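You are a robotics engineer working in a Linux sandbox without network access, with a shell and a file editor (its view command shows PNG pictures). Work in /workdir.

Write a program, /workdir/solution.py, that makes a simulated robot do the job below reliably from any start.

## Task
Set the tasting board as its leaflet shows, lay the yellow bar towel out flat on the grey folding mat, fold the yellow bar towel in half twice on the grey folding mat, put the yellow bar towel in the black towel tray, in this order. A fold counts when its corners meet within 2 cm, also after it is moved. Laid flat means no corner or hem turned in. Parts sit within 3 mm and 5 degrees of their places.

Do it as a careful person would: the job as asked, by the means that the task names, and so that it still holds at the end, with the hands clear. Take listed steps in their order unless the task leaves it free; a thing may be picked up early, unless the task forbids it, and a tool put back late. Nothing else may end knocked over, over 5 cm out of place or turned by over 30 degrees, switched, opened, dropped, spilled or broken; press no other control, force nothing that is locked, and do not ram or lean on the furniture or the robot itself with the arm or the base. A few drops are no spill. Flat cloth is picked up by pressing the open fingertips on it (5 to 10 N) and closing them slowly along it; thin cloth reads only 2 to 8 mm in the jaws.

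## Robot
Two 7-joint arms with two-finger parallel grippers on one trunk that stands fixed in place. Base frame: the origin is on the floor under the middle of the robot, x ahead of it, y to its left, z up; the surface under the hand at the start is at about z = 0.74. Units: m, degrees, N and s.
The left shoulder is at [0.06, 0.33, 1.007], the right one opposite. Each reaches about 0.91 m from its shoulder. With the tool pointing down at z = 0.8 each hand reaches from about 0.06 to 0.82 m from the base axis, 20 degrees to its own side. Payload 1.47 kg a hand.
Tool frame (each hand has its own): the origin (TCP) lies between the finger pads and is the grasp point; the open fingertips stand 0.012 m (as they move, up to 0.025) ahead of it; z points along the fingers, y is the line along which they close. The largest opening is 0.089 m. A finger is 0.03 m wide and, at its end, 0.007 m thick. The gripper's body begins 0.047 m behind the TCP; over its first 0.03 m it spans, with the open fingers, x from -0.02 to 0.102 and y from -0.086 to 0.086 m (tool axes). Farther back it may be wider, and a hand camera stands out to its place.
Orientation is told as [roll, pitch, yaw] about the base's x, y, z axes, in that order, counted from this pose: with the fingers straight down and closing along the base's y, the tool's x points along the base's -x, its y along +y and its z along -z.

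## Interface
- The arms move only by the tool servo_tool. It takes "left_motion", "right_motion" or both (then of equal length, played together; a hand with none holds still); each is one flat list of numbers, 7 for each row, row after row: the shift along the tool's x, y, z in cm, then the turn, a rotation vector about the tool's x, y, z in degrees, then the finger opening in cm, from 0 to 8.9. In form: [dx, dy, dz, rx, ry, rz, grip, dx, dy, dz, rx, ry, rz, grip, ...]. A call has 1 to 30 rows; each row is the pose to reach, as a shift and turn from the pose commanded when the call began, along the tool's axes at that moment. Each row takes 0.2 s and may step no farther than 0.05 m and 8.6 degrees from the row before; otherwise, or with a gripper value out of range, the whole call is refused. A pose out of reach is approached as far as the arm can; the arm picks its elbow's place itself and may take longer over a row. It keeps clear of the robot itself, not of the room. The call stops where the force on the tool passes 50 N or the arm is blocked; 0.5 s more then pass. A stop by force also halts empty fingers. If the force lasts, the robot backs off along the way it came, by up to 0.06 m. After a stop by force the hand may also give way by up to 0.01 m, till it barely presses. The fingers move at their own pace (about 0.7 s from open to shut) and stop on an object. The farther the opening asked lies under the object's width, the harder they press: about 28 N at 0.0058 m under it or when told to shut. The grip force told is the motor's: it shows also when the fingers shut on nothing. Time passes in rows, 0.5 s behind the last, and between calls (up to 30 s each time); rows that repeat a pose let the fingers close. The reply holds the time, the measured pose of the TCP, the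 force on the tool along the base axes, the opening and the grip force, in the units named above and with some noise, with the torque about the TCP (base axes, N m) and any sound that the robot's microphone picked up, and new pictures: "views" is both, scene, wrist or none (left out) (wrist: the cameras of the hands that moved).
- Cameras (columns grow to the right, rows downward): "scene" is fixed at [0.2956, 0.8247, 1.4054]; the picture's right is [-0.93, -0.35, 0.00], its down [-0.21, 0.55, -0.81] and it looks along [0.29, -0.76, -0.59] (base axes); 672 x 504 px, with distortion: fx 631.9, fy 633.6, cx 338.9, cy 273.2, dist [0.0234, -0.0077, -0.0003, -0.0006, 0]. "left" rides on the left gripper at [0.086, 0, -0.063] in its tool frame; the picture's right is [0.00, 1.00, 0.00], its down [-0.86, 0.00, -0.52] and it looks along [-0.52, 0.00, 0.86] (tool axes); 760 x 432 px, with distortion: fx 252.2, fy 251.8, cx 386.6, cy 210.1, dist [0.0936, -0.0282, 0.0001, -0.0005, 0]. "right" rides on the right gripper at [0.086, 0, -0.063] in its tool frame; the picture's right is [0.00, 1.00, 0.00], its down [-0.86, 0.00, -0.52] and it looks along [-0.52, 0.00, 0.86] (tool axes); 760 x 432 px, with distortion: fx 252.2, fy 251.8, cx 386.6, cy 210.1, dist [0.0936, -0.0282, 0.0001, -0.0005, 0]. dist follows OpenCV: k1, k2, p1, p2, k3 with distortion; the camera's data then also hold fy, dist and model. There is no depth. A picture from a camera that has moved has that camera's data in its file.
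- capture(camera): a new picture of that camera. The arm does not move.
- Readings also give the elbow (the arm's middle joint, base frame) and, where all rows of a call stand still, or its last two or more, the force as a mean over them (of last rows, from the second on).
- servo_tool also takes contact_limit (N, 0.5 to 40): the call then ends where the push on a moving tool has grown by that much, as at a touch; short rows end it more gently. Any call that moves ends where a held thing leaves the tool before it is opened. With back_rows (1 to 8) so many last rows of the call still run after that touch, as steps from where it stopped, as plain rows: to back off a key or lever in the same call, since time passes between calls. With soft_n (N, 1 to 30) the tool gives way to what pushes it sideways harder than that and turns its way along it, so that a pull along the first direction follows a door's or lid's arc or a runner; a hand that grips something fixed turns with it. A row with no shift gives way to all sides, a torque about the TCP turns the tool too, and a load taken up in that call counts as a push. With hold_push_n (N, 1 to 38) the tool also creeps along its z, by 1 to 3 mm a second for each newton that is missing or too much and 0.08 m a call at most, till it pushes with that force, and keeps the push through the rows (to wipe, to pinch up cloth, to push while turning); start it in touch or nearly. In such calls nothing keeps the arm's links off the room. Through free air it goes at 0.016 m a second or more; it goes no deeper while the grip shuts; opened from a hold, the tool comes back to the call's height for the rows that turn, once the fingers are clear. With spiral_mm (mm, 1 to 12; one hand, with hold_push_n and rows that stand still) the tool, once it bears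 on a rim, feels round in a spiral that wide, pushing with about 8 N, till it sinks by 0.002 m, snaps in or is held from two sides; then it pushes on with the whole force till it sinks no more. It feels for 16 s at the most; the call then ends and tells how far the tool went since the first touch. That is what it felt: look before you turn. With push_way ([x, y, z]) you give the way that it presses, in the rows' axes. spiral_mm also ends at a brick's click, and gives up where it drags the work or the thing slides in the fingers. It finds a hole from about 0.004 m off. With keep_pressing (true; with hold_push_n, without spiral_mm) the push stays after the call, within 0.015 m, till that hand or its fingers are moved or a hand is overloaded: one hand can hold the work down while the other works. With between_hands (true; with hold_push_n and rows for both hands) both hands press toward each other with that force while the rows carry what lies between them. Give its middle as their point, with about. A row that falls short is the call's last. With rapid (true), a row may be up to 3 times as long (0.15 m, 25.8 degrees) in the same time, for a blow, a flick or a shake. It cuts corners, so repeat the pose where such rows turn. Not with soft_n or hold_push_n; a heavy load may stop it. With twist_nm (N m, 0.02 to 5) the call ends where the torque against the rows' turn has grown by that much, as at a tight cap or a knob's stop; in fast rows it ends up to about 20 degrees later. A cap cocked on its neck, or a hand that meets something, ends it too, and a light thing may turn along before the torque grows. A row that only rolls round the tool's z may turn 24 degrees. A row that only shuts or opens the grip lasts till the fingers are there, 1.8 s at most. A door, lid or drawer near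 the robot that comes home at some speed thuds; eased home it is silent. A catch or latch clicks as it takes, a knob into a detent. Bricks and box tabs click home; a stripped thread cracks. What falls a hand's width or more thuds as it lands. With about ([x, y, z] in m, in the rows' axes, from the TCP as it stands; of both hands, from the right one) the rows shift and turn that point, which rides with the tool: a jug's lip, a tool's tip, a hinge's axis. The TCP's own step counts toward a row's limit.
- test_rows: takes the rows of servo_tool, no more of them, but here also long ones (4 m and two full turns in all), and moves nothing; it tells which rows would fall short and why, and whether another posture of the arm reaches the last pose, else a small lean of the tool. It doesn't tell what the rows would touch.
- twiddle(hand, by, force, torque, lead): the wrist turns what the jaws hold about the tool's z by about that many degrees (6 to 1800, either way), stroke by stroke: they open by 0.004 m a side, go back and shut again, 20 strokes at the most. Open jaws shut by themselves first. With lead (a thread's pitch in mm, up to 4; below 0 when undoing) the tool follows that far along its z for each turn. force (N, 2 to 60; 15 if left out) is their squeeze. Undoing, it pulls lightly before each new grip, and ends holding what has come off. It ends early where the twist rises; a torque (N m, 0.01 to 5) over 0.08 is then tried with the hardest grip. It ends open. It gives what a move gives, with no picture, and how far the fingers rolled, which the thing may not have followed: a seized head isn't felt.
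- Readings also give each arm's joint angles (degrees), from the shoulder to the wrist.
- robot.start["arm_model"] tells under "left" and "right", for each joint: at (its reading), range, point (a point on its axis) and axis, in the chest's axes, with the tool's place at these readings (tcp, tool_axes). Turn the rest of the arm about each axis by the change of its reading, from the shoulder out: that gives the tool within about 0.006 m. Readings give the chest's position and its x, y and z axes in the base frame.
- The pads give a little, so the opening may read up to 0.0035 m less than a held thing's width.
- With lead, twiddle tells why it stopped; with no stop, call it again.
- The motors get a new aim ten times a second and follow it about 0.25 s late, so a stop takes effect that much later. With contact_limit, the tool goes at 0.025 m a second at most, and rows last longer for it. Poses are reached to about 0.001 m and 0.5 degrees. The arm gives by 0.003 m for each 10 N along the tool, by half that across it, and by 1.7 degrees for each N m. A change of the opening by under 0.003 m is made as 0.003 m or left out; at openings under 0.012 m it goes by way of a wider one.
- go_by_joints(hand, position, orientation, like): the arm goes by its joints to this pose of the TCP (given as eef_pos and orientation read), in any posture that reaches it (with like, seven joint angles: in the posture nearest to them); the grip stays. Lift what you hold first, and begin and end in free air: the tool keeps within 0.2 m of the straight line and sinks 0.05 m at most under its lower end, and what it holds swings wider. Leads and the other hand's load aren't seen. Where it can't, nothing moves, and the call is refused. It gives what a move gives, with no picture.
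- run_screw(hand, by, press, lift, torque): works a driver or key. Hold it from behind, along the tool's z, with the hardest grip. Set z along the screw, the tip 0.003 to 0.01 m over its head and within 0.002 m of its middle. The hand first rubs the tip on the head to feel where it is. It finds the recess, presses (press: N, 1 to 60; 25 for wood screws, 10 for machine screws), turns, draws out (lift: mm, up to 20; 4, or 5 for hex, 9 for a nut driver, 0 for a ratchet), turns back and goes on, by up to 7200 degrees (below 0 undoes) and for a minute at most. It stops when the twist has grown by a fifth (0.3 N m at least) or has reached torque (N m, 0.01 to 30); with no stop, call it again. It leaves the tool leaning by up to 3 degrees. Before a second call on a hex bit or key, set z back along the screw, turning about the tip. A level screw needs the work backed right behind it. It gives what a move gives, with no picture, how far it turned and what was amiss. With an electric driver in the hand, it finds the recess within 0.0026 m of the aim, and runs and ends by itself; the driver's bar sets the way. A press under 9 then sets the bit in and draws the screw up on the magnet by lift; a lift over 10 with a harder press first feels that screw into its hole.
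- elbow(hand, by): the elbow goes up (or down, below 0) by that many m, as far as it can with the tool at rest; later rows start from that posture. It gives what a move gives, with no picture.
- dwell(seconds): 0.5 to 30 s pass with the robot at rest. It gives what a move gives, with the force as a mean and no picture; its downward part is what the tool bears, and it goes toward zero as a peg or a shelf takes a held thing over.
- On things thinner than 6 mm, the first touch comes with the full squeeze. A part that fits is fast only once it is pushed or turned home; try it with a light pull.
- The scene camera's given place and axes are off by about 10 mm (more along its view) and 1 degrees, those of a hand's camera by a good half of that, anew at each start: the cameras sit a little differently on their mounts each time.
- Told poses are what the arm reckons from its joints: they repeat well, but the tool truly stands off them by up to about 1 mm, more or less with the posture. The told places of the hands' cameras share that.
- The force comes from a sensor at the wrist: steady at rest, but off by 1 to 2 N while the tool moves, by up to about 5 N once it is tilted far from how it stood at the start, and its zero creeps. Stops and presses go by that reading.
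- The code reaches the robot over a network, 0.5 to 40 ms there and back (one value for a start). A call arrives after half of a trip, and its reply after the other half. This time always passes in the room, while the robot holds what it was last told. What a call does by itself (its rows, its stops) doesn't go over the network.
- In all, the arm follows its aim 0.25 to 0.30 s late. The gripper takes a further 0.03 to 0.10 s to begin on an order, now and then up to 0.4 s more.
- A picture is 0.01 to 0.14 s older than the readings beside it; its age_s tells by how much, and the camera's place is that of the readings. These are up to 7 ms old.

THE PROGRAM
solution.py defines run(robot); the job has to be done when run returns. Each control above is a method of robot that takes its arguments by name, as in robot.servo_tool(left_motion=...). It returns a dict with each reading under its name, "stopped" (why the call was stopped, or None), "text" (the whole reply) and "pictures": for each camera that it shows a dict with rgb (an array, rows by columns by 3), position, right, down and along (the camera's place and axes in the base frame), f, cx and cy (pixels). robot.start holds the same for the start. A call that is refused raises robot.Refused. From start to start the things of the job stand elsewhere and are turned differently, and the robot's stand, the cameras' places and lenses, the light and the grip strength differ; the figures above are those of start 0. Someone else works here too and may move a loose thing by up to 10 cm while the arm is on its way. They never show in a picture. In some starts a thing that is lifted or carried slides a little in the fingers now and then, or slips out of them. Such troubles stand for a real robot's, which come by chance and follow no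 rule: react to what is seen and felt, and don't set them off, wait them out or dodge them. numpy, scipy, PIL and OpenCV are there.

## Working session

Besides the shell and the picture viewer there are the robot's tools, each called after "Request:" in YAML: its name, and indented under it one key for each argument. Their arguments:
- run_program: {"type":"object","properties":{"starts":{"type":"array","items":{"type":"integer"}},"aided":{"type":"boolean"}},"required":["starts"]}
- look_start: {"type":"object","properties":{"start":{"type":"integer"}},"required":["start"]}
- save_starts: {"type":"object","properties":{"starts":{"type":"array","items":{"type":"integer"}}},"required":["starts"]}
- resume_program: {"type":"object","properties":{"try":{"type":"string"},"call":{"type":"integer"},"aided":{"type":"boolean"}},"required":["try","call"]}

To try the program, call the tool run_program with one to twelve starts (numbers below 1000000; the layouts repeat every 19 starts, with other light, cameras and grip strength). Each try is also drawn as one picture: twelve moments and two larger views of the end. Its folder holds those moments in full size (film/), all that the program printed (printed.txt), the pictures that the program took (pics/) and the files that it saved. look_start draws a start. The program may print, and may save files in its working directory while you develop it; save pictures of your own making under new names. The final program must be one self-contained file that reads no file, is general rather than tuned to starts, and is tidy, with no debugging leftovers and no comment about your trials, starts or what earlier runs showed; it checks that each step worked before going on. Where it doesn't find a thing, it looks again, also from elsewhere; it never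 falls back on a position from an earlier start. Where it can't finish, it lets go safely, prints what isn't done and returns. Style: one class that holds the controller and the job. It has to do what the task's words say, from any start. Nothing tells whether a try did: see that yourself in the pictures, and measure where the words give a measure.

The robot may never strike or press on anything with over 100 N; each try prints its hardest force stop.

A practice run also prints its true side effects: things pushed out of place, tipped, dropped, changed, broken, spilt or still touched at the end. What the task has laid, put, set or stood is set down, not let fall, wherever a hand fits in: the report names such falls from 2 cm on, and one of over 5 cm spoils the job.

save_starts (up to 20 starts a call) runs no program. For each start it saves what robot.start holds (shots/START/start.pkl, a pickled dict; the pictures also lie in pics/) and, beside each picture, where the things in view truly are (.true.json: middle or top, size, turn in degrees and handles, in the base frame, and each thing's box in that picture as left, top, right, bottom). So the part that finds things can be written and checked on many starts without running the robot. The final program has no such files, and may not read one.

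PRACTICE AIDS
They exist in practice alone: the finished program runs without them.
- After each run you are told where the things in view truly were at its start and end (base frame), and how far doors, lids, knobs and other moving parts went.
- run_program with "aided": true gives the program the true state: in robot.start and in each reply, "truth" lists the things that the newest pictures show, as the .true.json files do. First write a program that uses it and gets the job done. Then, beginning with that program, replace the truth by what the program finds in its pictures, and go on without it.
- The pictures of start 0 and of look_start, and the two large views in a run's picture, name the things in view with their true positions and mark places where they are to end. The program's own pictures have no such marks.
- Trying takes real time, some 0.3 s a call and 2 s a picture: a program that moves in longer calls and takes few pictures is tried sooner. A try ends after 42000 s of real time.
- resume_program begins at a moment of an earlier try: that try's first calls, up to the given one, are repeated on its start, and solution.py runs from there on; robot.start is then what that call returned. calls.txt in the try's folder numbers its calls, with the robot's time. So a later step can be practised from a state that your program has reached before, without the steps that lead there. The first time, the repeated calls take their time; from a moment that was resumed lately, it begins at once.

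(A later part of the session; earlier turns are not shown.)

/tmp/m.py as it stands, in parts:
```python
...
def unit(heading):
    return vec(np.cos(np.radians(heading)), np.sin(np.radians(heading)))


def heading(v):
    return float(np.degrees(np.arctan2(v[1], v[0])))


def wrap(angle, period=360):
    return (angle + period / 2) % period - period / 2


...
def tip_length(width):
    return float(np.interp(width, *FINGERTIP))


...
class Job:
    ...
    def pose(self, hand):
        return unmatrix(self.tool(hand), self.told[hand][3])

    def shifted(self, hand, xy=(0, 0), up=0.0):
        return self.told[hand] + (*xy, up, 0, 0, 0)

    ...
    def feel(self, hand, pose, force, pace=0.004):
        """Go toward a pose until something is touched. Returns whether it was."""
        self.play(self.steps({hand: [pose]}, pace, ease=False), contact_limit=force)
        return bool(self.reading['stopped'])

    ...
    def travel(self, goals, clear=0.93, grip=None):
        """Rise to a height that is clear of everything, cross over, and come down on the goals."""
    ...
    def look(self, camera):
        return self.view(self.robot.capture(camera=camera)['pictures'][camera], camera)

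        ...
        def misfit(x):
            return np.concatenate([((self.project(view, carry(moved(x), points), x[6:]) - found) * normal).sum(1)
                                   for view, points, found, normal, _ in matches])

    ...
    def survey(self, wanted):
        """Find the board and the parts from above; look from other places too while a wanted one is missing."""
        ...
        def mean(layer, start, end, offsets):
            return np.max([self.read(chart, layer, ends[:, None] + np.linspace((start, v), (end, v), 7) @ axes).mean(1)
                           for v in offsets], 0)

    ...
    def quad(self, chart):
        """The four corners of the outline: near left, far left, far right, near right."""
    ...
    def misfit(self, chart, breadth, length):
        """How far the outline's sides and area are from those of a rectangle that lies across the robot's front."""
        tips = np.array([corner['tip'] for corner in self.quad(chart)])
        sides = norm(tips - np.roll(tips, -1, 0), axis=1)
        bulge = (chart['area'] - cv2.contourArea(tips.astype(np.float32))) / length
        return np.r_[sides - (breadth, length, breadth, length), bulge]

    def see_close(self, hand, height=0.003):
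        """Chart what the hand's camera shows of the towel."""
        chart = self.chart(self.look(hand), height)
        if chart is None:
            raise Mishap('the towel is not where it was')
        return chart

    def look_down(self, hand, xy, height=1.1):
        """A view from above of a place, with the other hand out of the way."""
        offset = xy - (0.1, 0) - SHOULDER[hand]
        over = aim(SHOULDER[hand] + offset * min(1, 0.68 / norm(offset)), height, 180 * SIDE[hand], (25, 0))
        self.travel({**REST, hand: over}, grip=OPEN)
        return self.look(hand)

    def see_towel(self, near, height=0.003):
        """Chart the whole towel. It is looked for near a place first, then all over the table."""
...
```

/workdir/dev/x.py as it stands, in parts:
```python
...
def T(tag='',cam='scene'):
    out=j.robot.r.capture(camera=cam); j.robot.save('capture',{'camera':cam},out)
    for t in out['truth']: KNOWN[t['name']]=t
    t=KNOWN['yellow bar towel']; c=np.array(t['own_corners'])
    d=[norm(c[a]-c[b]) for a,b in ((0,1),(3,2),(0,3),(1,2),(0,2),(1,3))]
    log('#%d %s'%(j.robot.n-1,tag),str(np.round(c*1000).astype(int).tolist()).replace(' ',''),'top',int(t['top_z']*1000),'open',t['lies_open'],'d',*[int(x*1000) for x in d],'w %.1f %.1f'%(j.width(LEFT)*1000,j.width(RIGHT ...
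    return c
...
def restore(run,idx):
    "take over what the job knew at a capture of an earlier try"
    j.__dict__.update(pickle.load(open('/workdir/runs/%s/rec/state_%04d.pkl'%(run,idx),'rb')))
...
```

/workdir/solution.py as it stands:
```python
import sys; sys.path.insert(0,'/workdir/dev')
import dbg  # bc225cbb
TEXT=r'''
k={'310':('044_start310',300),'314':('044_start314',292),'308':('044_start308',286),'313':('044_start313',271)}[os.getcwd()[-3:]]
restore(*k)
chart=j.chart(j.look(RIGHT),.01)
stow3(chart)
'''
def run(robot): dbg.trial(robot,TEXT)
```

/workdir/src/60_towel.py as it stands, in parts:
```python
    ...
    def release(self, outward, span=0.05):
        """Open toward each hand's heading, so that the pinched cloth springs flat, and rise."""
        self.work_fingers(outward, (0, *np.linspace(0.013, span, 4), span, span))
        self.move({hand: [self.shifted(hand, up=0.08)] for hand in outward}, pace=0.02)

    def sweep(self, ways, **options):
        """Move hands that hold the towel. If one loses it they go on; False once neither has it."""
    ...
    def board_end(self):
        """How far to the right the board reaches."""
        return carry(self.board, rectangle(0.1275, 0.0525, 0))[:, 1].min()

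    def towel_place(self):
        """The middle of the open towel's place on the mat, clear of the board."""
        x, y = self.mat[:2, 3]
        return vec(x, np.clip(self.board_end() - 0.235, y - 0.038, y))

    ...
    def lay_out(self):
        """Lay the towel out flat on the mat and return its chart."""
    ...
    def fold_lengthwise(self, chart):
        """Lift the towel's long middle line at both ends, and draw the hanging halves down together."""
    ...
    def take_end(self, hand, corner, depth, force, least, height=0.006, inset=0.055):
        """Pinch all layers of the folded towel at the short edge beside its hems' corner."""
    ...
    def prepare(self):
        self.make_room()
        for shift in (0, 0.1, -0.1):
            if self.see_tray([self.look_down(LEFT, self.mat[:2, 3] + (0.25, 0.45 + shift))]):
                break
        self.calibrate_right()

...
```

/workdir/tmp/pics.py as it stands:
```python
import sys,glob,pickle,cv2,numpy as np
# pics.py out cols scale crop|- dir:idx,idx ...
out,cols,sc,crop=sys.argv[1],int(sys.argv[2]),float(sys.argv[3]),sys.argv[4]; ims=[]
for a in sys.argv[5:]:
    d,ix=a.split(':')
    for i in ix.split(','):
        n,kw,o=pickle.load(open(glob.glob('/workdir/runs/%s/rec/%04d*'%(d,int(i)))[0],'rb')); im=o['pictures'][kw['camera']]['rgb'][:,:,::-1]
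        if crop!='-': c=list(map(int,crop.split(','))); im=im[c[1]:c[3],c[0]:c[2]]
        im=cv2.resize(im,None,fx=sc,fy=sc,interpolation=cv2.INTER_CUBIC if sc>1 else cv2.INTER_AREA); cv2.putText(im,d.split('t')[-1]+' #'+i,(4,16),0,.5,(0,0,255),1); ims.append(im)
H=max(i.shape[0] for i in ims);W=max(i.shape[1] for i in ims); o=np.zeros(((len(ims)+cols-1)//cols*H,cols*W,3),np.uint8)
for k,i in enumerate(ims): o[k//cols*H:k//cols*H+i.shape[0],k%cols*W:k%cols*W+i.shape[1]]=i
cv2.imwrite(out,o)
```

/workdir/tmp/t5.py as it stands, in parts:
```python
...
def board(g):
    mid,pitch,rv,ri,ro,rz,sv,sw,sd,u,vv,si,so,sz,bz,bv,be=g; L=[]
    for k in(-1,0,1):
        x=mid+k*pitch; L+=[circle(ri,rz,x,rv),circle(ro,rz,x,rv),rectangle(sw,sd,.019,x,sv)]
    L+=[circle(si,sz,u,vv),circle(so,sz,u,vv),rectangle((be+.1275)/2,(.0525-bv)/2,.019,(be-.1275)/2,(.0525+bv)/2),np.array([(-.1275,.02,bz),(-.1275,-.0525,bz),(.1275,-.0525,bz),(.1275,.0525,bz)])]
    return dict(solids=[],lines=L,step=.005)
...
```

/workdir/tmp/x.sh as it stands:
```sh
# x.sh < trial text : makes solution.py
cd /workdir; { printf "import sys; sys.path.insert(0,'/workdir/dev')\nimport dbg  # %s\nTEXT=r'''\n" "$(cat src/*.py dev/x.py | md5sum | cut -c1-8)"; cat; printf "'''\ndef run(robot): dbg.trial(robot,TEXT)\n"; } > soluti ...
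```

Request:
resume_program:
  try: "044_start313"
  call: 271
  aided: true

```text
start 313: the program ran to its end; ended at 510 s after 18 calls; force stops 0; side effects: none; picture: runs/046_start313/film.png
truly, at the start (base frame, m): tasting board middle [0.518, 0.248, 0.752], turned -92.0 degrees; orange tasting cup middle [0.353, 0.201, 0.766], turned -138.0 degrees; orange name sign middle [0.346, 0.299, 0.78], turned -169.0 degrees; green tasting cup middle [0.313, 0.466, 0.766], turned -25.0 degrees; green name sign middle [0.413, 0.378, 0.78], turned 6.0 degrees; purple tasting cup middle [0.333, 0.362, 0.766], turned 90.0 degrees; purple name sign middle [0.432, 0.468, 0.78], turned -89.0 degrees; cocoa shaker middle [0.423, 0.198, 0.769], turned 157.0 degrees; yellow bar towel middle [0.701, -0.027, 0.744], its own corners [[0.671, 0.163, 0.741], [0.722, 0.019, 0.743], [0.711, -0.111, 0.744], [0.661, 0.096, 0.742]], 44% lying open; grey folding mat top [0.47, -0.1, 0.74], turned 90.0 degrees; black towel tray inside top [0.72, 0.355, 0.744], turned 90.0 degrees; black towel tray middle [0.72, 0.355, 0.752], turned -90.0 degrees; short post middle [0.575, 0.825, 0.779], turned 90.0 degrees; valve rod middle [0.65, 0.8, 0.781], turned -90.0 degrees
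truly, at the end (base frame, m): tasting board middle [0.518, 0.248, 0.752], turned -92.0 degrees; orange tasting cup middle [0.502, 0.338, 0.778], turned -30.0 degrees; orange name sign middle [0.557, 0.335, 0.789], turned -92.0 degrees; green tasting cup middle [0.5, 0.271, 0.778], turned -147.0 degrees; green name sign middle [0.555, 0.269, 0.789], turned -92.0 degrees; purple tasting cup middle [0.498, 0.205, 0.778], turned -12.0 degrees; purple name sign middle [0.553, 0.204, 0.789], turned -92.0 degrees; cocoa shaker middle [0.542, 0.143, 0.781], turned 84.0 degrees; yellow bar towel middle [0.71, 0.342, 0.752], its own corners [[0.786, 0.419, 0.765], [0.779, 0.439, 0.748], [0.77, 0.436, 0.746], [0.765, 0.42, 0.745]], 25% lying open; grey folding mat top [0.47, -0.1, 0.74], turned 90.0 degrees; black towel tray inside top [0.72, 0.355, 0.744], turned 90.0 degrees; black towel tray middle [0.72, 0.355, 0.752], turned -90.0 degrees; orange t-shirt middle [0.46, -0.505, 0.749], its own corners (two of the hem, then the upper outer ends) [[0.488, -0.49, 0.748], [0.566, -0.411, 0.755], [0.54, -0.73, 0.741], [0.561, -0.438, 0.748]], the middle of its top edge [0.584, -0.475, 0.742], 46% lying open; leaflet middle [0.984, 0.3, 0.873], turned -90.0 degrees
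```

```bash
cd /workdir; cat runs/045_start310/log.txt runs/046_start313/log.txt | cut -c1-170; python tmp/pics.py /tmp/a.png 4 1.2 190,0,590,300 045_start310:$(grep -a "look left" runs/045_start310/log.txt | awk '{print substr($1,2)}' | tr '\n' ',' | sed 's/,$//') 046_start313:$(grep -a "look left" runs/046_start313/log.txt | awk '{print substr($1,2)}' | tr '\n' ',' | sed 's/,$//')
```

```text
#1 look right [[477,-29,749],[477,-19,741],[479,-36,743],[479,-33,742]] top 774 open 0.26 d 12 3 8 17 9 14
#4 look left [[477,-29,749],[477,-19,741],[479,-36,743],[479,-33,742]] top 774 open 0.26 d 12 3 8 17 9 14
  t534 end [ 0.433 -0.225]
  t541 gather [6.1]
#9 pinched [[484,-25,746],[478,-12,741],[480,-30,743],[480,-26,742]] top 783 open 0.21 d 15 4 5 18 7 14 w 6.1 88.7
#12 hang [[799,457,841],[771,427,812],[781,427,823],[771,426,812]] top 1008 open 0.07 d 50 14 50 14 39 1 w 5.4 88.7
#14 laid [[796,317,747],[779,336,745],[786,324,748],[773,333,751]] top 792 open 0.22 d 25 16 28 14 12 9 w 6.1 88.7
#18 look left [[797,318,747],[778,337,745],[786,324,748],[773,334,751]] top 776 open 0.25 d 26 16 29 15 12 8
#1 look right [[480,45,769],[476,90,748],[475,77,743],[474,78,741]] top 774 open 0.26 d 49 2 43 13 41 14
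#4 look left [[480,45,769],[476,90,748],[475,77,743],[474,78,741]] top 774 open 0.26 d 49 2 43 13 41 14
  t478 end [ 0.436 -0.117]
  t485 gather [9.7]
#9 pinched [[482,52,770],[480,93,747],[478,81,743],[477,82,741]] top 782 open 0.22 d 47 2 42 12 39 12 w 9.7 88.8
#12 hang [[801,549,844],[789,535,819],[783,533,819],[774,533,804]] top 1008 open 0.07 d 31 17 50 6 34 21 w 4.8 88.8
#14 laid [[786,417,766],[779,438,749],[770,436,746],[765,420,745]] top 791 open 0.23 d 27 16 29 9 31 23 w 4.8 88.8
#18 look left [[786,419,765],[779,439,748],[770,436,746],[765,420,745]] top 782 open 0.25 d 27 16 29 9 30 23
```

View /tmp/a.png

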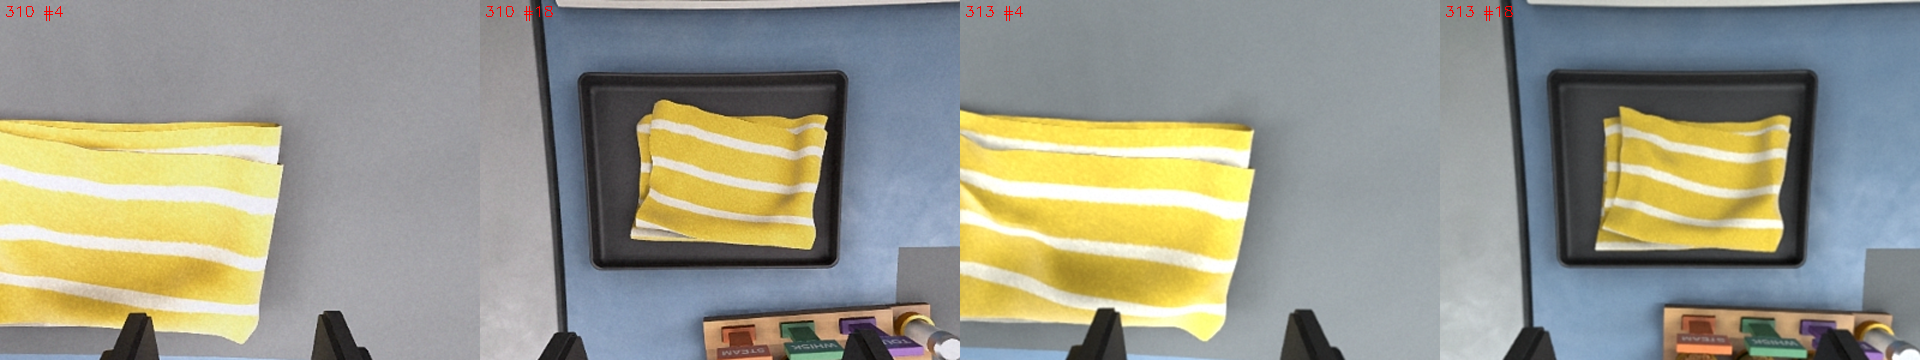

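```bash
cd /workdir; cat >> dev/x.py <<'E'
def press(hand,xy,yaw,force,width=0,z0=.80,hold=0):
    j.go(hand,aim(j.told[hand],max(z0,j.told[hand][2]),j.told[hand][3]),aim(xy,z0,yaw),pace=.03,grip=width)
    j.feel(hand,aim(xy,.755,yaw),force)
    z=j.pose(hand)[2]-tip_length(width)
    if hold: j.robot.dwell(seconds=hold)
    j.go(hand,aim(xy,z0,yaw),pace=.02,rest=2); return round(z*1000,1)
E
sh tmp/x.sh <<'E'
restore('044_start314',318)
c=T('before',LEFT); k=c[1:,:2].mean(0)
j.travel({LEFT:aim(k+(-.02,-.09),.83,180)},grip=0)
F=lambda dx,dy,z:aim(k+(dx,dy),z+tip_length(0),180)
j.go(LEFT,F(-.015,-.09,.757),pace=.01); j.go(LEFT,F(-.015,-.005,.757),pace=.008)
T('stroked down',LEFT)
log(press(LEFT,k+(-.015,-.01),180,5,z0=.82)); T('pressed tip',LEFT)
for dy in (-.03,-.045,-.06):
    log(press(LEFT,k+(-.015,dy),180,20,z0=.82,hold=2)); T('pressed %.3f'%dy,LEFT)
for dy in (-.03,-.045,-.06):
    log(press(LEFT,k+(-.05,dy),180,20,z0=.82,hold=2)); T('pressed mid %.3f'%dy,LEFT)
j.go(LEFT,aim(k+(-.05,-.05),.9,180),grip=OPEN,rest=4); j.look(LEFT)
E
```

```text
(no output)
```

Request:
resume_program:
  try: "044_start314"
  call: 318
  aided: true

```text
start 314: the program ran to its end; ended at 647 s after 41 calls; force stops 0; side effects: none; picture: runs/047_start314/film.png
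truly, at the start (base frame, m): tasting board middle [0.486, 0.294, 0.752], turned -89.0 degrees; orange tasting cup middle [0.341, 0.262, 0.766], turned 4.0 degrees; orange name sign middle [0.287, 0.499, 0.78], turned -151.0 degrees; green tasting cup middle [0.387, 0.455, 0.766], turned 87.0 degrees; green name sign middle [0.279, 0.342, 0.78], turned -30.0 degrees; purple tasting cup middle [0.381, 0.349, 0.766], turned 175.0 degrees; purple name sign middle [0.312, 0.405, 0.78], turned -96.0 degrees; cocoa shaker middle [0.355, 0.18, 0.769], turned -150.0 degrees; yellow bar towel middle [0.679, -0.006, 0.745], its own corners [[0.632, 0.18, 0.741], [0.7, 0.043, 0.743], [0.699, -0.085, 0.743], [0.629, 0.113, 0.742]], 43% lying open; grey folding mat top [0.42, -0.1, 0.74], turned 90.0 degrees; black towel tray inside top [0.67, 0.355, 0.744], turned 90.0 degrees; black towel tray middle [0.67, 0.355, 0.752], turned -90.0 degrees
truly, at the end (base frame, m): tasting board middle [0.486, 0.294, 0.752], turned -89.0 degrees; orange tasting cup middle [0.466, 0.381, 0.778], turned 105.0 degrees; orange name sign middle [0.521, 0.383, 0.789], turned -89.0 degrees; green tasting cup middle [0.468, 0.316, 0.778], turned -22.0 degrees; green name sign middle [0.522, 0.317, 0.789], turned -89.0 degrees; purple tasting cup middle [0.468, 0.25, 0.778], turned 86.0 degrees; purple name sign middle [0.523, 0.251, 0.789], turned 91.0 degrees; cocoa shaker middle [0.516, 0.189, 0.781], turned 151.0 degrees; yellow bar towel middle [0.672, 0.383, 0.751], its own corners [[0.729, 0.488, 0.766], [0.725, 0.485, 0.755], [0.721, 0.485, 0.745], [0.718, 0.473, 0.745]], 26% lying open; grey folding mat top [0.42, -0.1, 0.74], turned 90.0 degrees; black towel tray inside top [0.67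, 0.355, 0.744], turned 90.0 degrees; black towel tray middle [0.67, 0.355, 0.752], turned -90.0 degrees; leaflet middle [0.94, 0.3, 0.873], turned -91.0 degrees; orange t-shirt middle [0.41, -0.505, 0.749], its own corners (two of the hem, then the upper outer ends) [[0.438, -0.489, 0.748], [0.516, -0.411, 0.755], [0.49, -0.729, 0.741], [0.511, -0.438, 0.748]], the middle of its top edge [0.534, -0.474, 0.742], 46% lying open; valve stand middle [0.6, 0.8, 0.753], turned 90.0 degrees
```

```bash
cd /workdir; cat runs/047_start314/log.txt | cut -c1-150
```

```text
#1 before [[728,461,771],[721,467,758],[720,463,745],[716,453,745]] top 776 open 0.25 d 15 10 29 13 27 19 w 88.7 88.4
#5 stroked down [[722,493,767],[717,485,762],[718,483,745],[713,474,745]] top 771 open 0.26 d 10 10 30 17 24 20 w 0.0 88.4
749.4
#9 pressed tip [[723,489,767],[720,485,758],[714,485,745],[711,474,745]] top 772 open 0.26 d 10 11 29 14 24 19 w 0.0 88.4
749.1
#14 pressed -0.030 [[724,489,767],[720,485,758],[715,485,745],[712,474,745]] top 772 open 0.26 d 10 11 29 13 24 18 w 0.0 88.4
748.9
#19 pressed -0.045 [[725,488,767],[721,485,756],[716,485,745],[713,473,745]] top 772 open 0.26 d 12 12 29 12 23 18 w 0.0 88.4
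748.9
#24 pressed -0.060 [[725,489,767],[722,485,756],[717,485,745],[715,474,745]] top 772 open 0.25 d 12 11 28 12 23 17 w 0.0 88.4
748.0
#29 pressed mid -0.030 [[725,488,766],[722,485,758],[717,485,745],[714,474,745]] top 772 open 0.25 d 9 11 27 13 22 18 w 0.0 88.4
747.9
#34 pressed mid -0.045 [[726,488,766],[723,485,756],[718,485,745],[715,474,745]] top 772 open 0.25 d 10 11 27 12 22 17 w 0.0 88.4
747.8
#39 pressed mid -0.060 [[729,488,766],[725,485,755],[721,485,745],[718,473,745]] top 772 open 0.26 d 12 12 28 10 22 17 w 0.0 88.4
#41 look left [[729,488,766],[725,485,755],[721,485,745],[718,473,745]] top 772 open 0.26 d 12 12 28 10 22 17
```

```bash
cd /workdir; cat >> dev/x.py <<'E'
START=int(os.getcwd().split('start')[-1]) if 'start' in os.getcwd() else 0
def quick():
    "to the flat towel, without setting the board"
    j.travel({RIGHT: REST[RIGHT]}); j.survey([]); j.make_room=lambda:None; j.prepare(); del j.make_room
    return j.lay_out()
def fold2x(chart,inset,depth,more=0.,force=7,side=.006):
    self=j
    def over(edge):
        return aim(edge - side * unit(goal['short']) + (depth + 0.009 - more) * unit(goal['long']), 0.782, goal['long'] - 90)
    _, goal, corner, _ = self.quad(chart)
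    self.take_end(RIGHT, corner, depth, force, 0.0015, .006, inset)
    T('pinched2',RIGHT)
    start, end = self.told[RIGHT], over(goal['tip'] + inset * unit(goal['short']))
    arch = (0.04, 0.02), (0.35, 0.1), (0.5, 0.112), (0.65, 0.1), (0.93, 0.03), (1, 0.004)
    self.sweep({RIGHT: [start + share * (end - start) + (0, 0, up, 0, 0, 0) for share, up in arch]}, pace=0.02)
    edge = self.end(self.see_close(RIGHT, 0.005), goal, inset)
    self.go(RIGHT, over(edge), pace=0.005)
    self.feel(RIGHT, self.shifted(RIGHT, up=-0.03), 2.5)
    self.release({RIGHT: goal['long'] + 180})
def stowx(chart,inset,depth,force=8):
    self=j
    def station(past, up):
        way = 90 + wrap(heading(self.tray[:2, 1]) - 90, 180)
        return reaching(aim(self.tray[:2, 3] + past * unit(way)+(.0675-inset)*unit(way-90), 0.766 + up, way + 90))
    def reaching(pose):
        way = pose[:2] - SHOULDER[LEFT]
        lean = np.clip(260 * (norm(way) - REACH + 0.015 + 0.25 * max(pose[2] - 0.9, 0)), 0, 40)
        return aim(pose, pose[2], pose[3], lean * unit(heading(way)))
    corner = self.quad(chart)[1]
    drop = LENGTH / 2 - self.take_end(LEFT, corner, depth, force, 0.0015,.006,inset)
    T('pinched3',LEFT)
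    back = unit(corner['long'])
    around = aim((self.board[0, 3] + 0.12, self.board_end() - 0.03), 0.88 + drop, 180)
    self.sweep({LEFT: [self.shifted(LEFT, 0.02 * back, 0.06), self.shifted(LEFT, 0.03 * back, drop + 0.04),
                       self.shifted(LEFT, 0.03 * back, drop + 0.11), reaching(around), station(-0.18, drop + 0.06)]}, pace=0.02, rest=3)
    T('hang3',LEFT)
    slope = (-0.18, drop + 0.05), (-0.14, drop + 0.02), (-0.06, drop - 0.03), (drop-.125, 0.04), (drop-.1, 0.018)
    self.sweep({LEFT: [station(*knot) for knot in slope]}, pace=0.02, rest=1)
    self.release({LEFT: self.told[LEFT][3] - 90}, depth)
    self.look_down(LEFT, self.tray[:2, 3], 1.0)
E
sh tmp/x.sh <<'E'
S=[327,329,332,333,324,325,326,334,337,339,340,341]
P=[(.055,.040,0,.085,.042),(.055,.048,.005,.055,.048),(.07,.040,0,.035,.042),(.07,.048,0,.035,.048),(.085,.040,0,.035,.042),(.085,.048,0,.04,.048),
(.055,.040,.005,.055,.042),(.04,.040,0,.085,.048),(.07,.040,.005,.07,.042),(.07,.048,.005,.07,.048),(.085,.040,.005,.055,.042),(.04,.048,0,.08,.042)][S.index(START)]
log('P',P)
chart=quick()
j.fold_lengthwise(chart)
chart = j.see_towel(j.towel_place() - (0.06, 0), 0.006)
j.note('FOLD1', j.misfit(chart, BREADTH / 2, LENGTH) * 1000)
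fold2x(chart,*P[:3])
chart = j.see_towel(chart['middle'] + (0, 0.1), 0.01)
j.note('FOLD2', j.misfit(chart, BREADTH / 2, LENGTH / 2) * 1000)
stowx(chart,*P[3:])
j.note('TRAY')
E
```

```text
(no output)
```

Request:
run_program:
  starts: [327,329,332,333,324,325,326,334,337,339,340,341]
  aided: true

```text
start 327: the program crashed; ended at 43 s after 18 calls; force stops 0; side effects: none; picture: runs/048_start327/film.png
truly, at the start (base frame, m): tasting board middle [0.545, 0.254, 0.752], turned -91.0 degrees; orange tasting cup middle [0.428, 0.137, 0.766], turned 104.0 degrees; orange name sign middle [0.337, 0.277, 0.78], turned -70.0 degrees; green tasting cup middle [0.415, 0.376, 0.766], turned -69.0 degrees; green name sign middle [0.43, 0.064, 0.78], turned -18.0 degrees; purple tasting cup middle [0.448, 0.215, 0.766], turned 86.0 degrees; purple name sign middle [0.389, 0.293, 0.78], turned 67.0 degrees; cocoa shaker middle [0.351, 0.099, 0.769], turned -8.0 degrees; yellow bar towel middle [0.739, -0.107, 0.744], its own corners [[0.697, 0.081, 0.741], [0.761, -0.061, 0.743], [0.754, -0.193, 0.744], [0.694, 0.014, 0.742]], 44% lying open; grey folding mat top [0.47, -0.2, 0.74], turned 90.0 degrees; black towel tray inside top [0.72, 0.255, 0.744], turned 90.0 degrees; black towel tray middle [0.72, 0.255, 0.752], turned -90.0 degrees
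truly, at the end (base frame, m): tasting board middle [0.545, 0.254, 0.752], turned -91.0 degrees; orange tasting cup middle [0.428, 0.137, 0.766], turned 104.0 degrees; orange name sign middle [0.337, 0.277, 0.78], turned -70.0 degrees; green tasting cup middle [0.415, 0.376, 0.766], turned -69.0 degrees; green name sign middle [0.43, 0.064, 0.78], turned -18.0 degrees; purple tasting cup middle [0.448, 0.215, 0.766], turned 86.0 degrees; purple name sign middle [0.389, 0.293, 0.78], turned 67.0 degrees; cocoa shaker middle [0.351, 0.099, 0.769], turned -8.0 degrees; yellow bar towel middle [0.739, -0.107, 0.744], its own corners [[0.697, 0.081, 0.741], [0.761, -0.061, 0.743], [0.754, -0.193, 0.744], [0.694, 0.014, 0.742]], 44% lying open; grey folding mat top [0.47, -0.2, 0.74], turned 90.0 degrees; black towel tray inside top [0.72, 0.255, 0.744], turned 90.0 degrees; black towel tray middle [0.72, 0.255, 0.752], turned -90.0 degrees; orange t-shirt middle [0.46, -0.605, 0.749], its own corners (two of the hem, then the upper outer ends) [[0.488, -0.589, 0.748], [0.566, -0.511, 0.755], [0.54, -0.829, 0.741], [0.561, -0.538, 0.748]], the middle of its top edge [0.584, -0.574, 0.742], 46% lying open
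Traceback (most recent call last):
  File "solution.py", line 18, in run
    def run(robot): dbg.trial(robot,TEXT)
                    ~~~~~~~~~^^^^^^^^^^^^
  File "/workdir/dev/dbg.py", line 41, in trial
    launch(robot,step)
    ~~~~~~^^^^^^^^^^^^
  File "/workdir/dev/dbg.py", line 34, in launch
    if step: step(j,g)
             ~~~~^^^^^
  File "/workdir/dev/dbg.py", line 40, in step
    g.update(j=j,log=log); exec(compile(open('/workdir/dev/x.py').read(),'x.py','exec'),g); exec(compile(text,'trial','exec'),g)
                                                                                            ~~~~^^^^^^^^^^^^^^^^^^^^^^^^^^^^^^^^
  File "trial", line 6, in <module>
  File "x.py", line 174, in quick
    j.travel({RIGHT: REST[RIGHT]}); j.survey([]); j.make_room=lambda:None; j.prepare(); del j.make_room
                                                                           ~~~~~~~~~^^
  File "main.py", line 1523, in prepare
    if self.see_tray([self.look_down(LEFT, self.mat[:2, 3] + (0.25, 0.45 + shift))]):
                      ~~~~~~~~~~~~~~^^^^^^^^^^^^^^^^^^^^^^^^^^^^^^^^^^^^^^^^^^^^^^
  File "main.py", line 1089, in look_down
    return self.look(hand)
           ~~~~~~~~~^^^^^^
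  File "main.py", line 352, in look
    return self.view(self.robot.capture(camera=camera)['pictures'][camera], camera)
                     ~~~~~~~~~~~~~~~~~~^^^^^^^^^^^^^^^
  File "/workdir/dev/dbg.py", line 16, in f
    out=getattr(s.r,name)(**kw); s.save(name,kw,out)
                                 ~~~~~~^^^^^^^^^^^^^
  File "/workdir/dev/dbg.py", line 12, in save
    if s.job and name=='capture': pickle.dump({k:v for k,v in s.job.__dict__.items() if k not in('robot','reading')},open('rec/state_%04d.pkl'%s.n,'wb'))
                                  ~~~~~~~~~~~^^^^^^^^^^^^^^^^^^^^^^^^^^^^^^^^^^^^^^^^^^^^^^^^^^^^^^^^^^^^^^^^^^^^^^^^^^^^^^^^^^^^^^^^^^^^^^^^^^^^^^^^^^^^
AttributeError: Can't get local object 'quick.<locals>.<lambda>'

start 329: the program crashed; ended at 43 s after 18 calls; force stops 0; side effects: none; picture: runs/048_start329/film.png
truly, at the start (base frame, m): tasting board middle [0.515, 0.138, 0.752], turned -86.0 degrees; orange tasting cup middle [0.405, 0.16, 0.766], turned 90.0 degrees; orange name sign middle [0.317, 0.201, 0.78], turned 88.0 degrees; green tasting cup middle [0.399, 0.271, 0.766], turned 36.0 degrees; green name sign middle [0.315, 0.119, 0.78], turned -28.0 degrees; purple tasting cup middle [0.337, 0.366, 0.766], turned 32.0 degrees; purple name sign middle [0.382, 0.072, 0.78], turned 135.0 degrees; cocoa shaker middle [0.328, 0.055, 0.769], turned 174.0 degrees; yellow bar towel middle [0.711, -0.095, 0.744], its own corners [[0.67, 0.093, 0.741], [0.736, -0.049, 0.743], [0.727, -0.177, 0.743], [0.666, 0.026, 0.742]], 44% lying open; grey folding mat top [0.47, -0.2, 0.74], turned 90.0 degrees; black towel tray inside top [0.72, 0.255, 0.744], turned 90.0 degrees; black towel tray middle [0.72, 0.255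, 0.752], turned -90.0 degrees
truly, at the end (base frame, m): tasting board middle [0.515, 0.138, 0.752], turned -86.0 degrees; orange tasting cup middle [0.405, 0.16, 0.766], turned 90.0 degrees; orange name sign middle [0.317, 0.201, 0.78], turned 88.0 degrees; green tasting cup middle [0.399, 0.271, 0.766], turned 36.0 degrees; green name sign middle [0.315, 0.119, 0.78], turned -28.0 degrees; purple tasting cup middle [0.337, 0.366, 0.766], turned 32.0 degrees; purple name sign middle [0.382, 0.072, 0.78], turned 135.0 degrees; cocoa shaker middle [0.328, 0.055, 0.769], turned 174.0 degrees; yellow bar towel middle [0.711, -0.095, 0.744], its own corners [[0.67, 0.093, 0.741], [0.736, -0.049, 0.743], [0.727, -0.177, 0.743], [0.666, 0.026, 0.742]], 44% lying open; grey folding mat top [0.47, -0.2, 0.74], turned 90.0 degrees; black towel tray inside top [0.72, 0.255, 0.744], turned 90.0 degrees; black towel tray middle [0.72, 0.255, 0.752], turned -90.0 degrees; orange t-shirt middle [0.46, -0.605, 0.749], its own corners (two of the hem, then the upper outer ends) [[0.488, -0.59, 0.748], [0.566, -0.511, 0.755], [0.54, -0.83, 0.741], [0.561, -0.538, 0.748]], the middle of its top edge [0.584, -0.575, 0.742], 46% lying open
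Traceback (most recent call last):
  File "solution.py", line 18, in run
    def run(robot): dbg.trial(robot,TEXT)
                    ~~~~~~~~~^^^^^^^^^^^^
  File "/workdir/dev/dbg.py", line 41, in trial
    launch(robot,step)
    ~~~~~~^^^^^^^^^^^^
  File "/workdir/dev/dbg.py", line 34, in launch
    if step: step(j,g)
             ~~~~^^^^^
  File "/workdir/dev/dbg.py", line 40, in step
    g.update(j=j,log=log); exec(compile(open('/workdir/dev/x.py').read(),'x.py','exec'),g); exec(compile(text,'trial','exec'),g)
                                                                                            ~~~~^^^^^^^^^^^^^^^^^^^^^^^^^^^^^^^^
  File "trial", line 6, in <module>
  File "x.py", line 174, in quick
    j.travel({RIGHT: REST[RIGHT]}); j.survey([]); j.make_room=lambda:None; j.prepare(); del j.make_room
                                                                           ~~~~~~~~~^^
  File "main.py", line 1523, in prepare
    if self.see_tray([self.look_down(LEFT, self.mat[:2, 3] + (0.25, 0.45 + shift))]):
                      ~~~~~~~~~~~~~~^^^^^^^^^^^^^^^^^^^^^^^^^^^^^^^^^^^^^^^^^^^^^^
  File "main.py", line 1089, in look_down
    return self.look(hand)
           ~~~~~~~~~^^^^^^
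  File "main.py", line 352, in look
    return self.view(self.robot.capture(camera=camera)['pictures'][camera], camera)
                     ~~~~~~~~~~~~~~~~~~^^^^^^^^^^^^^^^
  File "/workdir/dev/dbg.py", line 16, in f
    out=getattr(s.r,name)(**kw); s.save(name,kw,out)
                                 ~~~~~~^^^^^^^^^^^^^
  File "/workdir/dev/dbg.py", line 12, in save
    if s.job and name=='capture': pickle.dump({k:v for k,v in s.job.__dict__.items() if k not in('robot','reading')},open('rec/state_%04d.pkl'%s.n,'wb'))
                                  ~~~~~~~~~~~^^^^^^^^^^^^^^^^^^^^^^^^^^^^^^^^^^^^^^^^^^^^^^^^^^^^^^^^^^^^^^^^^^^^^^^^^^^^^^^^^^^^^^^^^^^^^^^^^^^^^^^^^^^^
AttributeError: Can't get local object 'quick.<locals>.<lambda>'

start 332: the program crashed; ended at 43 s after 18 calls; force stops 0; side effects: none; picture: runs/048_start332/film.png
truly, at the start (base frame, m): tasting board middle [0.518, 0.248, 0.752], turned -92.0 degrees; orange tasting cup middle [0.353, 0.201, 0.766], turned -138.0 degrees; orange name sign middle [0.346, 0.299, 0.78], turned -169.0 degrees; green tasting cup middle [0.313, 0.466, 0.766], turned -25.0 degrees; green name sign middle [0.413, 0.378, 0.78], turned 6.0 degrees; purple tasting cup middle [0.333, 0.363, 0.766], turned 90.0 degrees; purple name sign middle [0.431, 0.468, 0.78], turned -89.0 degrees; cocoa shaker middle [0.423, 0.198, 0.769], turned 157.0 degrees; yellow bar towel middle [0.701, -0.027, 0.744], its own corners [[0.671, 0.163, 0.741], [0.722, 0.019, 0.743], [0.711, -0.111, 0.744], [0.661, 0.096, 0.742]], 44% lying open; grey folding mat top [0.47, -0.1, 0.74], turned 90.0 degrees; black towel tray inside top [0.72, 0.355, 0.744], turned 90.0 degrees
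truly, at the end (base frame, m): tasting board middle [0.518, 0.248, 0.752], turned -92.0 degrees; orange tasting cup middle [0.353, 0.201, 0.766], turned -138.0 degrees; orange name sign middle [0.346, 0.299, 0.78], turned -169.0 degrees; green tasting cup middle [0.313, 0.466, 0.766], turned -25.0 degrees; green name sign middle [0.413, 0.378, 0.78], turned 6.0 degrees; purple tasting cup middle [0.333, 0.363, 0.766], turned 90.0 degrees; purple name sign middle [0.431, 0.468, 0.78], turned -89.0 degrees; cocoa shaker middle [0.423, 0.198, 0.769], turned 157.0 degrees; yellow bar towel middle [0.701, -0.027, 0.744], its own corners [[0.671, 0.163, 0.741], [0.722, 0.019, 0.743], [0.711, -0.111, 0.744], [0.661, 0.096, 0.742]], 44% lying open; grey folding mat top [0.47, -0.1, 0.74], turned 90.0 degrees; black towel tray inside top [0.72, 0.355, 0.744], turned 90.0 degrees; orange t-shirt middle [0.46, -0.505, 0.749], its own corners (two of the hem, then the upper outer ends) [[0.488, -0.489, 0.748], [0.566, -0.411, 0.755], [0.54, -0.729, 0.741], [0.561, -0.438, 0.748]], the middle of its top edge [0.584, -0.474, 0.742], 46% lying open; black towel tray middle [0.72, 0.355, 0.752], turned -90.0 degrees
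Traceback (most recent call last):
  File "solution.py", line 18, in run
    def run(robot): dbg.trial(robot,TEXT)
                    ~~~~~~~~~^^^^^^^^^^^^
  File "/workdir/dev/dbg.py", line 41, in trial
    launch(robot,step)
    ~~~~~~^^^^^^^^^^^^
  File "/workdir/dev/dbg.py", line 34, in launch
    if step: step(j,g)
             ~~~~^^^^^
  File "/workdir/dev/dbg.py", line 40, in step
    g.update(j=j,log=log); exec(compile(open('/workdir/dev/x.py').read(),'x.py','exec'),g); exec(compile(text,'trial','exec'),g)
                                                                                            ~~~~^^^^^^^^^^^^^^^^^^^^^^^^^^^^^^^^
  File "trial", line 6, in <module>
  File "x.py", line 174, in quick
    j.travel({RIGHT: REST[RIGHT]}); j.survey([]); j.make_room=lambda:None; j.prepare(); del j.make_room
                                                                           ~~~~~~~~~^^
  File "main.py", line 1523, in prepare
    if self.see_tray([self.look_down(LEFT, self.mat[:2, 3] + (0.25, 0.45 + shift))]):
                      ~~~~~~~~~~~~~~^^^^^^^^^^^^^^^^^^^^^^^^^^^^^^^^^^^^^^^^^^^^^^
  File "main.py", line 1089, in look_down
    return self.look(hand)
           ~~~~~~~~~^^^^^^
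  File "main.py", line 352, in look
    return self.view(self.robot.capture(camera=camera)['pictures'][camera], camera)
                     ~~~~~~~~~~~~~~~~~~^^^^^^^^^^^^^^^
  File "/workdir/dev/dbg.py", line 16, in f
    out=getattr(s.r,name)(**kw); s.save(name,kw,out)
                                 ~~~~~~^^^^^^^^^^^^^
  File "/workdir/dev/dbg.py", line 12, in save
    if s.job and name=='capture': pickle.dump({k:v for k,v in s.job.__dict__.items() if k not in('robot','reading')},open('rec/state_%04d.pkl'%s.n,'wb'))
                                  ~~~~~~~~~~~^^^^^^^^^^^^^^^^^^^^^^^^^^^^^^^^^^^^^^^^^^^^^^^^^^^^^^^^^^^^^^^^^^^^^^^^^^^^^^^^^^^^^^^^^^^^^^^^^^^^^^^^^^^^
AttributeError: Can't get local object 'quick.<locals>.<lambda>'

start 333: the program crashed; ended at 48 s after 19 calls; force stops 0; side effects: none; picture: runs/048_start333/film.png
truly, at the start (base frame, m): tasting board middle [0.486, 0.294, 0.752], turned -89.0 degrees; orange tasting cup middle [0.341, 0.262, 0.766], turned 4.0 degrees; orange name sign middle [0.287, 0.499, 0.78], turned -151.0 degrees; green tasting cup middle [0.387, 0.455, 0.766], turned 87.0 degrees; green name sign middle [0.279, 0.342, 0.78], turned -30.0 degrees; purple tasting cup middle [0.381, 0.349, 0.766], turned 175.0 degrees; purple name sign middle [0.312, 0.405, 0.78], turned -96.0 degrees; cocoa shaker middle [0.355, 0.18, 0.769], turned -150.0 degrees; yellow bar towel middle [0.679, -0.006, 0.745], its own corners [[0.632, 0.18, 0.741], [0.7, 0.043, 0.743], [0.699, -0.085, 0.743], [0.629, 0.113, 0.742]], 43% lying open; grey folding mat top [0.42, -0.1, 0.74], turned 90.0 degrees; black towel tray inside top [0.67, 0.355, 0.744], turned 90.0 degrees; black towel tray middle [0.67, 0.355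, 0.752], turned -90.0 degrees
truly, at the end (base frame, m): tasting board middle [0.486, 0.294, 0.752], turned -89.0 degrees; orange tasting cup middle [0.341, 0.262, 0.766], turned 4.0 degrees; orange name sign middle [0.287, 0.499, 0.78], turned -151.0 degrees; green tasting cup middle [0.387, 0.455, 0.766], turned 87.0 degrees; green name sign middle [0.279, 0.342, 0.78], turned -30.0 degrees; purple tasting cup middle [0.381, 0.349, 0.766], turned 175.0 degrees; purple name sign middle [0.312, 0.405, 0.78], turned -96.0 degrees; cocoa shaker middle [0.355, 0.18, 0.769], turned -150.0 degrees; yellow bar towel middle [0.679, -0.006, 0.745], its own corners [[0.632, 0.18, 0.741], [0.7, 0.043, 0.743], [0.699, -0.085, 0.743], [0.629, 0.113, 0.742]], 43% lying open; grey folding mat top [0.42, -0.1, 0.74], turned 90.0 degrees; black towel tray inside top [0.67, 0.355, 0.744], turned 90.0 degrees; orange t-shirt middle [0.41, -0.505, 0.749], its own corners (two of the hem, then the upper outer ends) [[0.438, -0.489, 0.748], [0.516, -0.411, 0.755], [0.49, -0.729, 0.741], [0.511, -0.438, 0.748]], the middle of its top edge [0.534, -0.474, 0.742], 46% lying open; black towel tray middle [0.67, 0.355, 0.752], turned -90.0 degrees
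Traceback (most recent call last):
  File "solution.py", line 18, in run
    def run(robot): dbg.trial(robot,TEXT)
                    ~~~~~~~~~^^^^^^^^^^^^
  File "/workdir/dev/dbg.py", line 41, in trial
    launch(robot,step)
    ~~~~~~^^^^^^^^^^^^
  File "/workdir/dev/dbg.py", line 34, in launch
    if step: step(j,g)
             ~~~~^^^^^
  File "/workdir/dev/dbg.py", line 40, in step
    g.update(j=j,log=log); exec(compile(open('/workdir/dev/x.py').read(),'x.py','exec'),g); exec(compile(text,'trial','exec'),g)
                                                                                            ~~~~^^^^^^^^^^^^^^^^^^^^^^^^^^^^^^^^
  File "trial", line 6, in <module>
  File "x.py", line 174, in quick
    j.travel({RIGHT: REST[RIGHT]}); j.survey([]); j.make_room=lambda:None; j.prepare(); del j.make_room
                                                                           ~~~~~~~~~^^
  File "main.py", line 1523, in prepare
    if self.see_tray([self.look_down(LEFT, self.mat[:2, 3] + (0.25, 0.45 + shift))]):
                      ~~~~~~~~~~~~~~^^^^^^^^^^^^^^^^^^^^^^^^^^^^^^^^^^^^^^^^^^^^^^
  File "main.py", line 1089, in look_down
    return self.look(hand)
           ~~~~~~~~~^^^^^^
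  File "main.py", line 352, in look
    return self.view(self.robot.capture(camera=camera)['pictures'][camera], camera)
                     ~~~~~~~~~~~~~~~~~~^^^^^^^^^^^^^^^
  File "/workdir/dev/dbg.py", line 16, in f
    out=getattr(s.r,name)(**kw); s.save(name,kw,out)
                                 ~~~~~~^^^^^^^^^^^^^
  File "/workdir/dev/dbg.py", line 12, in save
    if s.job and name=='capture': pickle.dump({k:v for k,v in s.job.__dict__.items() if k not in('robot','reading')},open('rec/state_%04d.pkl'%s.n,'wb'))
                                  ~~~~~~~~~~~^^^^^^^^^^^^^^^^^^^^^^^^^^^^^^^^^^^^^^^^^^^^^^^^^^^^^^^^^^^^^^^^^^^^^^^^^^^^^^^^^^^^^^^^^^^^^^^^^^^^^^^^^^^^
AttributeError: Can't get local object 'quick.<locals>.<lambda>'

start 324: the program crashed; ended at 43 s after 18 calls; force stops 0; side effects: none; picture: runs/048_start324/film.png
truly, at the start (base frame, m): tasting board middle [0.486, 0.126, 0.752], turned -95.0 degrees; orange tasting cup middle [0.372, 0.125, 0.766], turned 72.0 degrees; orange name sign middle [0.267, 0.203, 0.78], turned -82.0 degrees; green tasting cup middle [0.36, 0.414, 0.766], turned -180.0 degrees; green name sign middle [0.285, 0.272, 0.78], turned -74.0 degrees; purple tasting cup middle [0.36, 0.227, 0.766], turned 176.0 degrees; purple name sign middle [0.366, 0.337, 0.78], turned 46.0 degrees; cocoa shaker middle [0.277, 0.091, 0.769], turned 9.0 degrees; yellow bar towel middle [0.683, -0.099, 0.744], its own corners [[0.646, 0.089, 0.741], [0.708, -0.055, 0.743], [0.695, -0.186, 0.744], [0.64, 0.023, 0.742]], 44% lying open; grey folding mat top [0.42, -0.2, 0.74], turned 90.0 degrees; black towel tray inside top [0.67, 0.255, 0.744], turned 90.0 degrees; black towel tray middle [0.67, 0.255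, 0.752], turned -90.0 degrees
truly, at the end (base frame, m): tasting board middle [0.486, 0.126, 0.752], turned -95.0 degrees; orange tasting cup middle [0.372, 0.125, 0.766], turned 72.0 degrees; orange name sign middle [0.267, 0.203, 0.78], turned -82.0 degrees; green tasting cup middle [0.36, 0.414, 0.766], turned -180.0 degrees; green name sign middle [0.285, 0.272, 0.78], turned -74.0 degrees; purple tasting cup middle [0.36, 0.227, 0.766], turned 176.0 degrees; purple name sign middle [0.366, 0.337, 0.78], turned 46.0 degrees; cocoa shaker middle [0.277, 0.091, 0.769], turned 9.0 degrees; yellow bar towel middle [0.683, -0.099, 0.744], its own corners [[0.646, 0.089, 0.741], [0.708, -0.055, 0.743], [0.695, -0.186, 0.744], [0.64, 0.023, 0.742]], 44% lying open; grey folding mat top [0.42, -0.2, 0.74], turned 90.0 degrees; black towel tray inside top [0.67, 0.255, 0.744], turned 90.0 degrees; orange t-shirt middle [0.41, -0.605, 0.749], its own corners (two of the hem, then the upper outer ends) [[0.438, -0.589, 0.748], [0.516, -0.511, 0.755], [0.49, -0.829, 0.741], [0.511, -0.538, 0.748]], the middle of its top edge [0.534, -0.574, 0.742], 46% lying open; black towel tray middle [0.67, 0.255, 0.752], turned -90.0 degrees; leaflet middle [0.924, 0.201, 0.873], turned -89.0 degrees
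Traceback (most recent call last):
  File "solution.py", line 18, in run
    def run(robot): dbg.trial(robot,TEXT)
                    ~~~~~~~~~^^^^^^^^^^^^
  File "/workdir/dev/dbg.py", line 41, in trial
    launch(robot,step)
    ~~~~~~^^^^^^^^^^^^
  File "/workdir/dev/dbg.py", line 34, in launch
    if step: step(j,g)
             ~~~~^^^^^
  File "/workdir/dev/dbg.py", line 40, in step
    g.update(j=j,log=log); exec(compile(open('/workdir/dev/x.py').read(),'x.py','exec'),g); exec(compile(text,'trial','exec'),g)
                                                                                            ~~~~^^^^^^^^^^^^^^^^^^^^^^^^^^^^^^^^
  File "trial", line 6, in <module>
  File "x.py", line 174, in quick
    j.travel({RIGHT: REST[RIGHT]}); j.survey([]); j.make_room=lambda:None; j.prepare(); del j.make_room
                                                                           ~~~~~~~~~^^
  File "main.py", line 1523, in prepare
    if self.see_tray([self.look_down(LEFT, self.mat[:2, 3] + (0.25, 0.45 + shift))]):
                      ~~~~~~~~~~~~~~^^^^^^^^^^^^^^^^^^^^^^^^^^^^^^^^^^^^^^^^^^^^^^
  File "main.py", line 1089, in look_down
    return self.look(hand)
           ~~~~~~~~~^^^^^^
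  File "main.py", line 352, in look
    return self.view(self.robot.capture(camera=camera)['pictures'][camera], camera)
                     ~~~~~~~~~~~~~~~~~~^^^^^^^^^^^^^^^
  File "/workdir/dev/dbg.py", line 16, in f
    out=getattr(s.r,name)(**kw); s.save(name,kw,out)
                                 ~~~~~~^^^^^^^^^^^^^
  File "/workdir/dev/dbg.py", line 12, in save
    if s.job and name=='capture': pickle.dump({k:v for k,v in s.job.__dict__.items() if k not in('robot','reading')},open('rec/state_%04d.pkl'%s.n,'wb'))
                                  ~~~~~~~~~~~^^^^^^^^^^^^^^^^^^^^^^^^^^^^^^^^^^^^^^^^^^^^^^^^^^^^^^^^^^^^^^^^^^^^^^^^^^^^^^^^^^^^^^^^^^^^^^^^^^^^^^^^^^^^
AttributeError: Can't get local object 'quick.<locals>.<lambda>'

start 325: the program crashed; ended at 43 s after 18 calls; force stops 0; side effects: none; picture: runs/048_start325/film.png
truly, at the start (base frame, m): tasting board middle [0.488, 0.146, 0.752], turned -96.0 degrees; orange tasting cup middle [0.368, 0.069, 0.766], turned -131.0 degrees; orange name sign middle [0.263, 0.222, 0.78], turned -123.0 degrees; green tasting cup middle [0.342, 0.333, 0.766], turned 78.0 degrees; green name sign middle [0.269, 0.316, 0.78], turned -75.0 degrees; purple tasting cup middle [0.342, 0.199, 0.766], turned -59.0 degrees; purple name sign middle [0.36, 0.393, 0.78], turned 179.0 degrees; cocoa shaker middle [0.28, 0.079, 0.769], turned 144.0 degrees; yellow bar towel middle [0.654, -0.14, 0.744], its own corners [[0.624, 0.05, 0.741], [0.678, -0.093, 0.743], [0.664, -0.226, 0.744], [0.616, -0.016, 0.742]], 44% lying open; grey folding mat top [0.42, -0.2, 0.74], turned 90.0 degrees; black towel tray inside top [0.67, 0.255, 0.744], turned 90.0 degrees; black towel tray middle [0.67, 0.255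, 0.752], turned -90.0 degrees
truly, at the end (base frame, m): tasting board middle [0.488, 0.146, 0.752], turned -96.0 degrees; orange tasting cup middle [0.368, 0.069, 0.766], turned -131.0 degrees; orange name sign middle [0.263, 0.222, 0.78], turned -123.0 degrees; green tasting cup middle [0.342, 0.333, 0.766], turned 78.0 degrees; green name sign middle [0.269, 0.316, 0.78], turned -75.0 degrees; purple tasting cup middle [0.342, 0.199, 0.766], turned -59.0 degrees; purple name sign middle [0.36, 0.393, 0.78], turned 179.0 degrees; cocoa shaker middle [0.28, 0.079, 0.769], turned 144.0 degrees; yellow bar towel middle [0.654, -0.14, 0.744], its own corners [[0.624, 0.05, 0.741], [0.678, -0.093, 0.743], [0.664, -0.226, 0.744], [0.616, -0.016, 0.742]], 44% lying open; grey folding mat top [0.42, -0.2, 0.74], turned 90.0 degrees; black towel tray inside top [0.67, 0.255, 0.744], turned 90.0 degrees; orange t-shirt middle [0.41, -0.605, 0.749], its own corners (two of the hem, then the upper outer ends) [[0.438, -0.589, 0.748], [0.516, -0.511, 0.755], [0.49, -0.829, 0.741], [0.511, -0.538, 0.748]], the middle of its top edge [0.534, -0.574, 0.742], 46% lying open; black towel tray middle [0.67, 0.255, 0.752], turned -90.0 degrees
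Traceback (most recent call last):
  File "solution.py", line 18, in run
    def run(robot): dbg.trial(robot,TEXT)
                    ~~~~~~~~~^^^^^^^^^^^^
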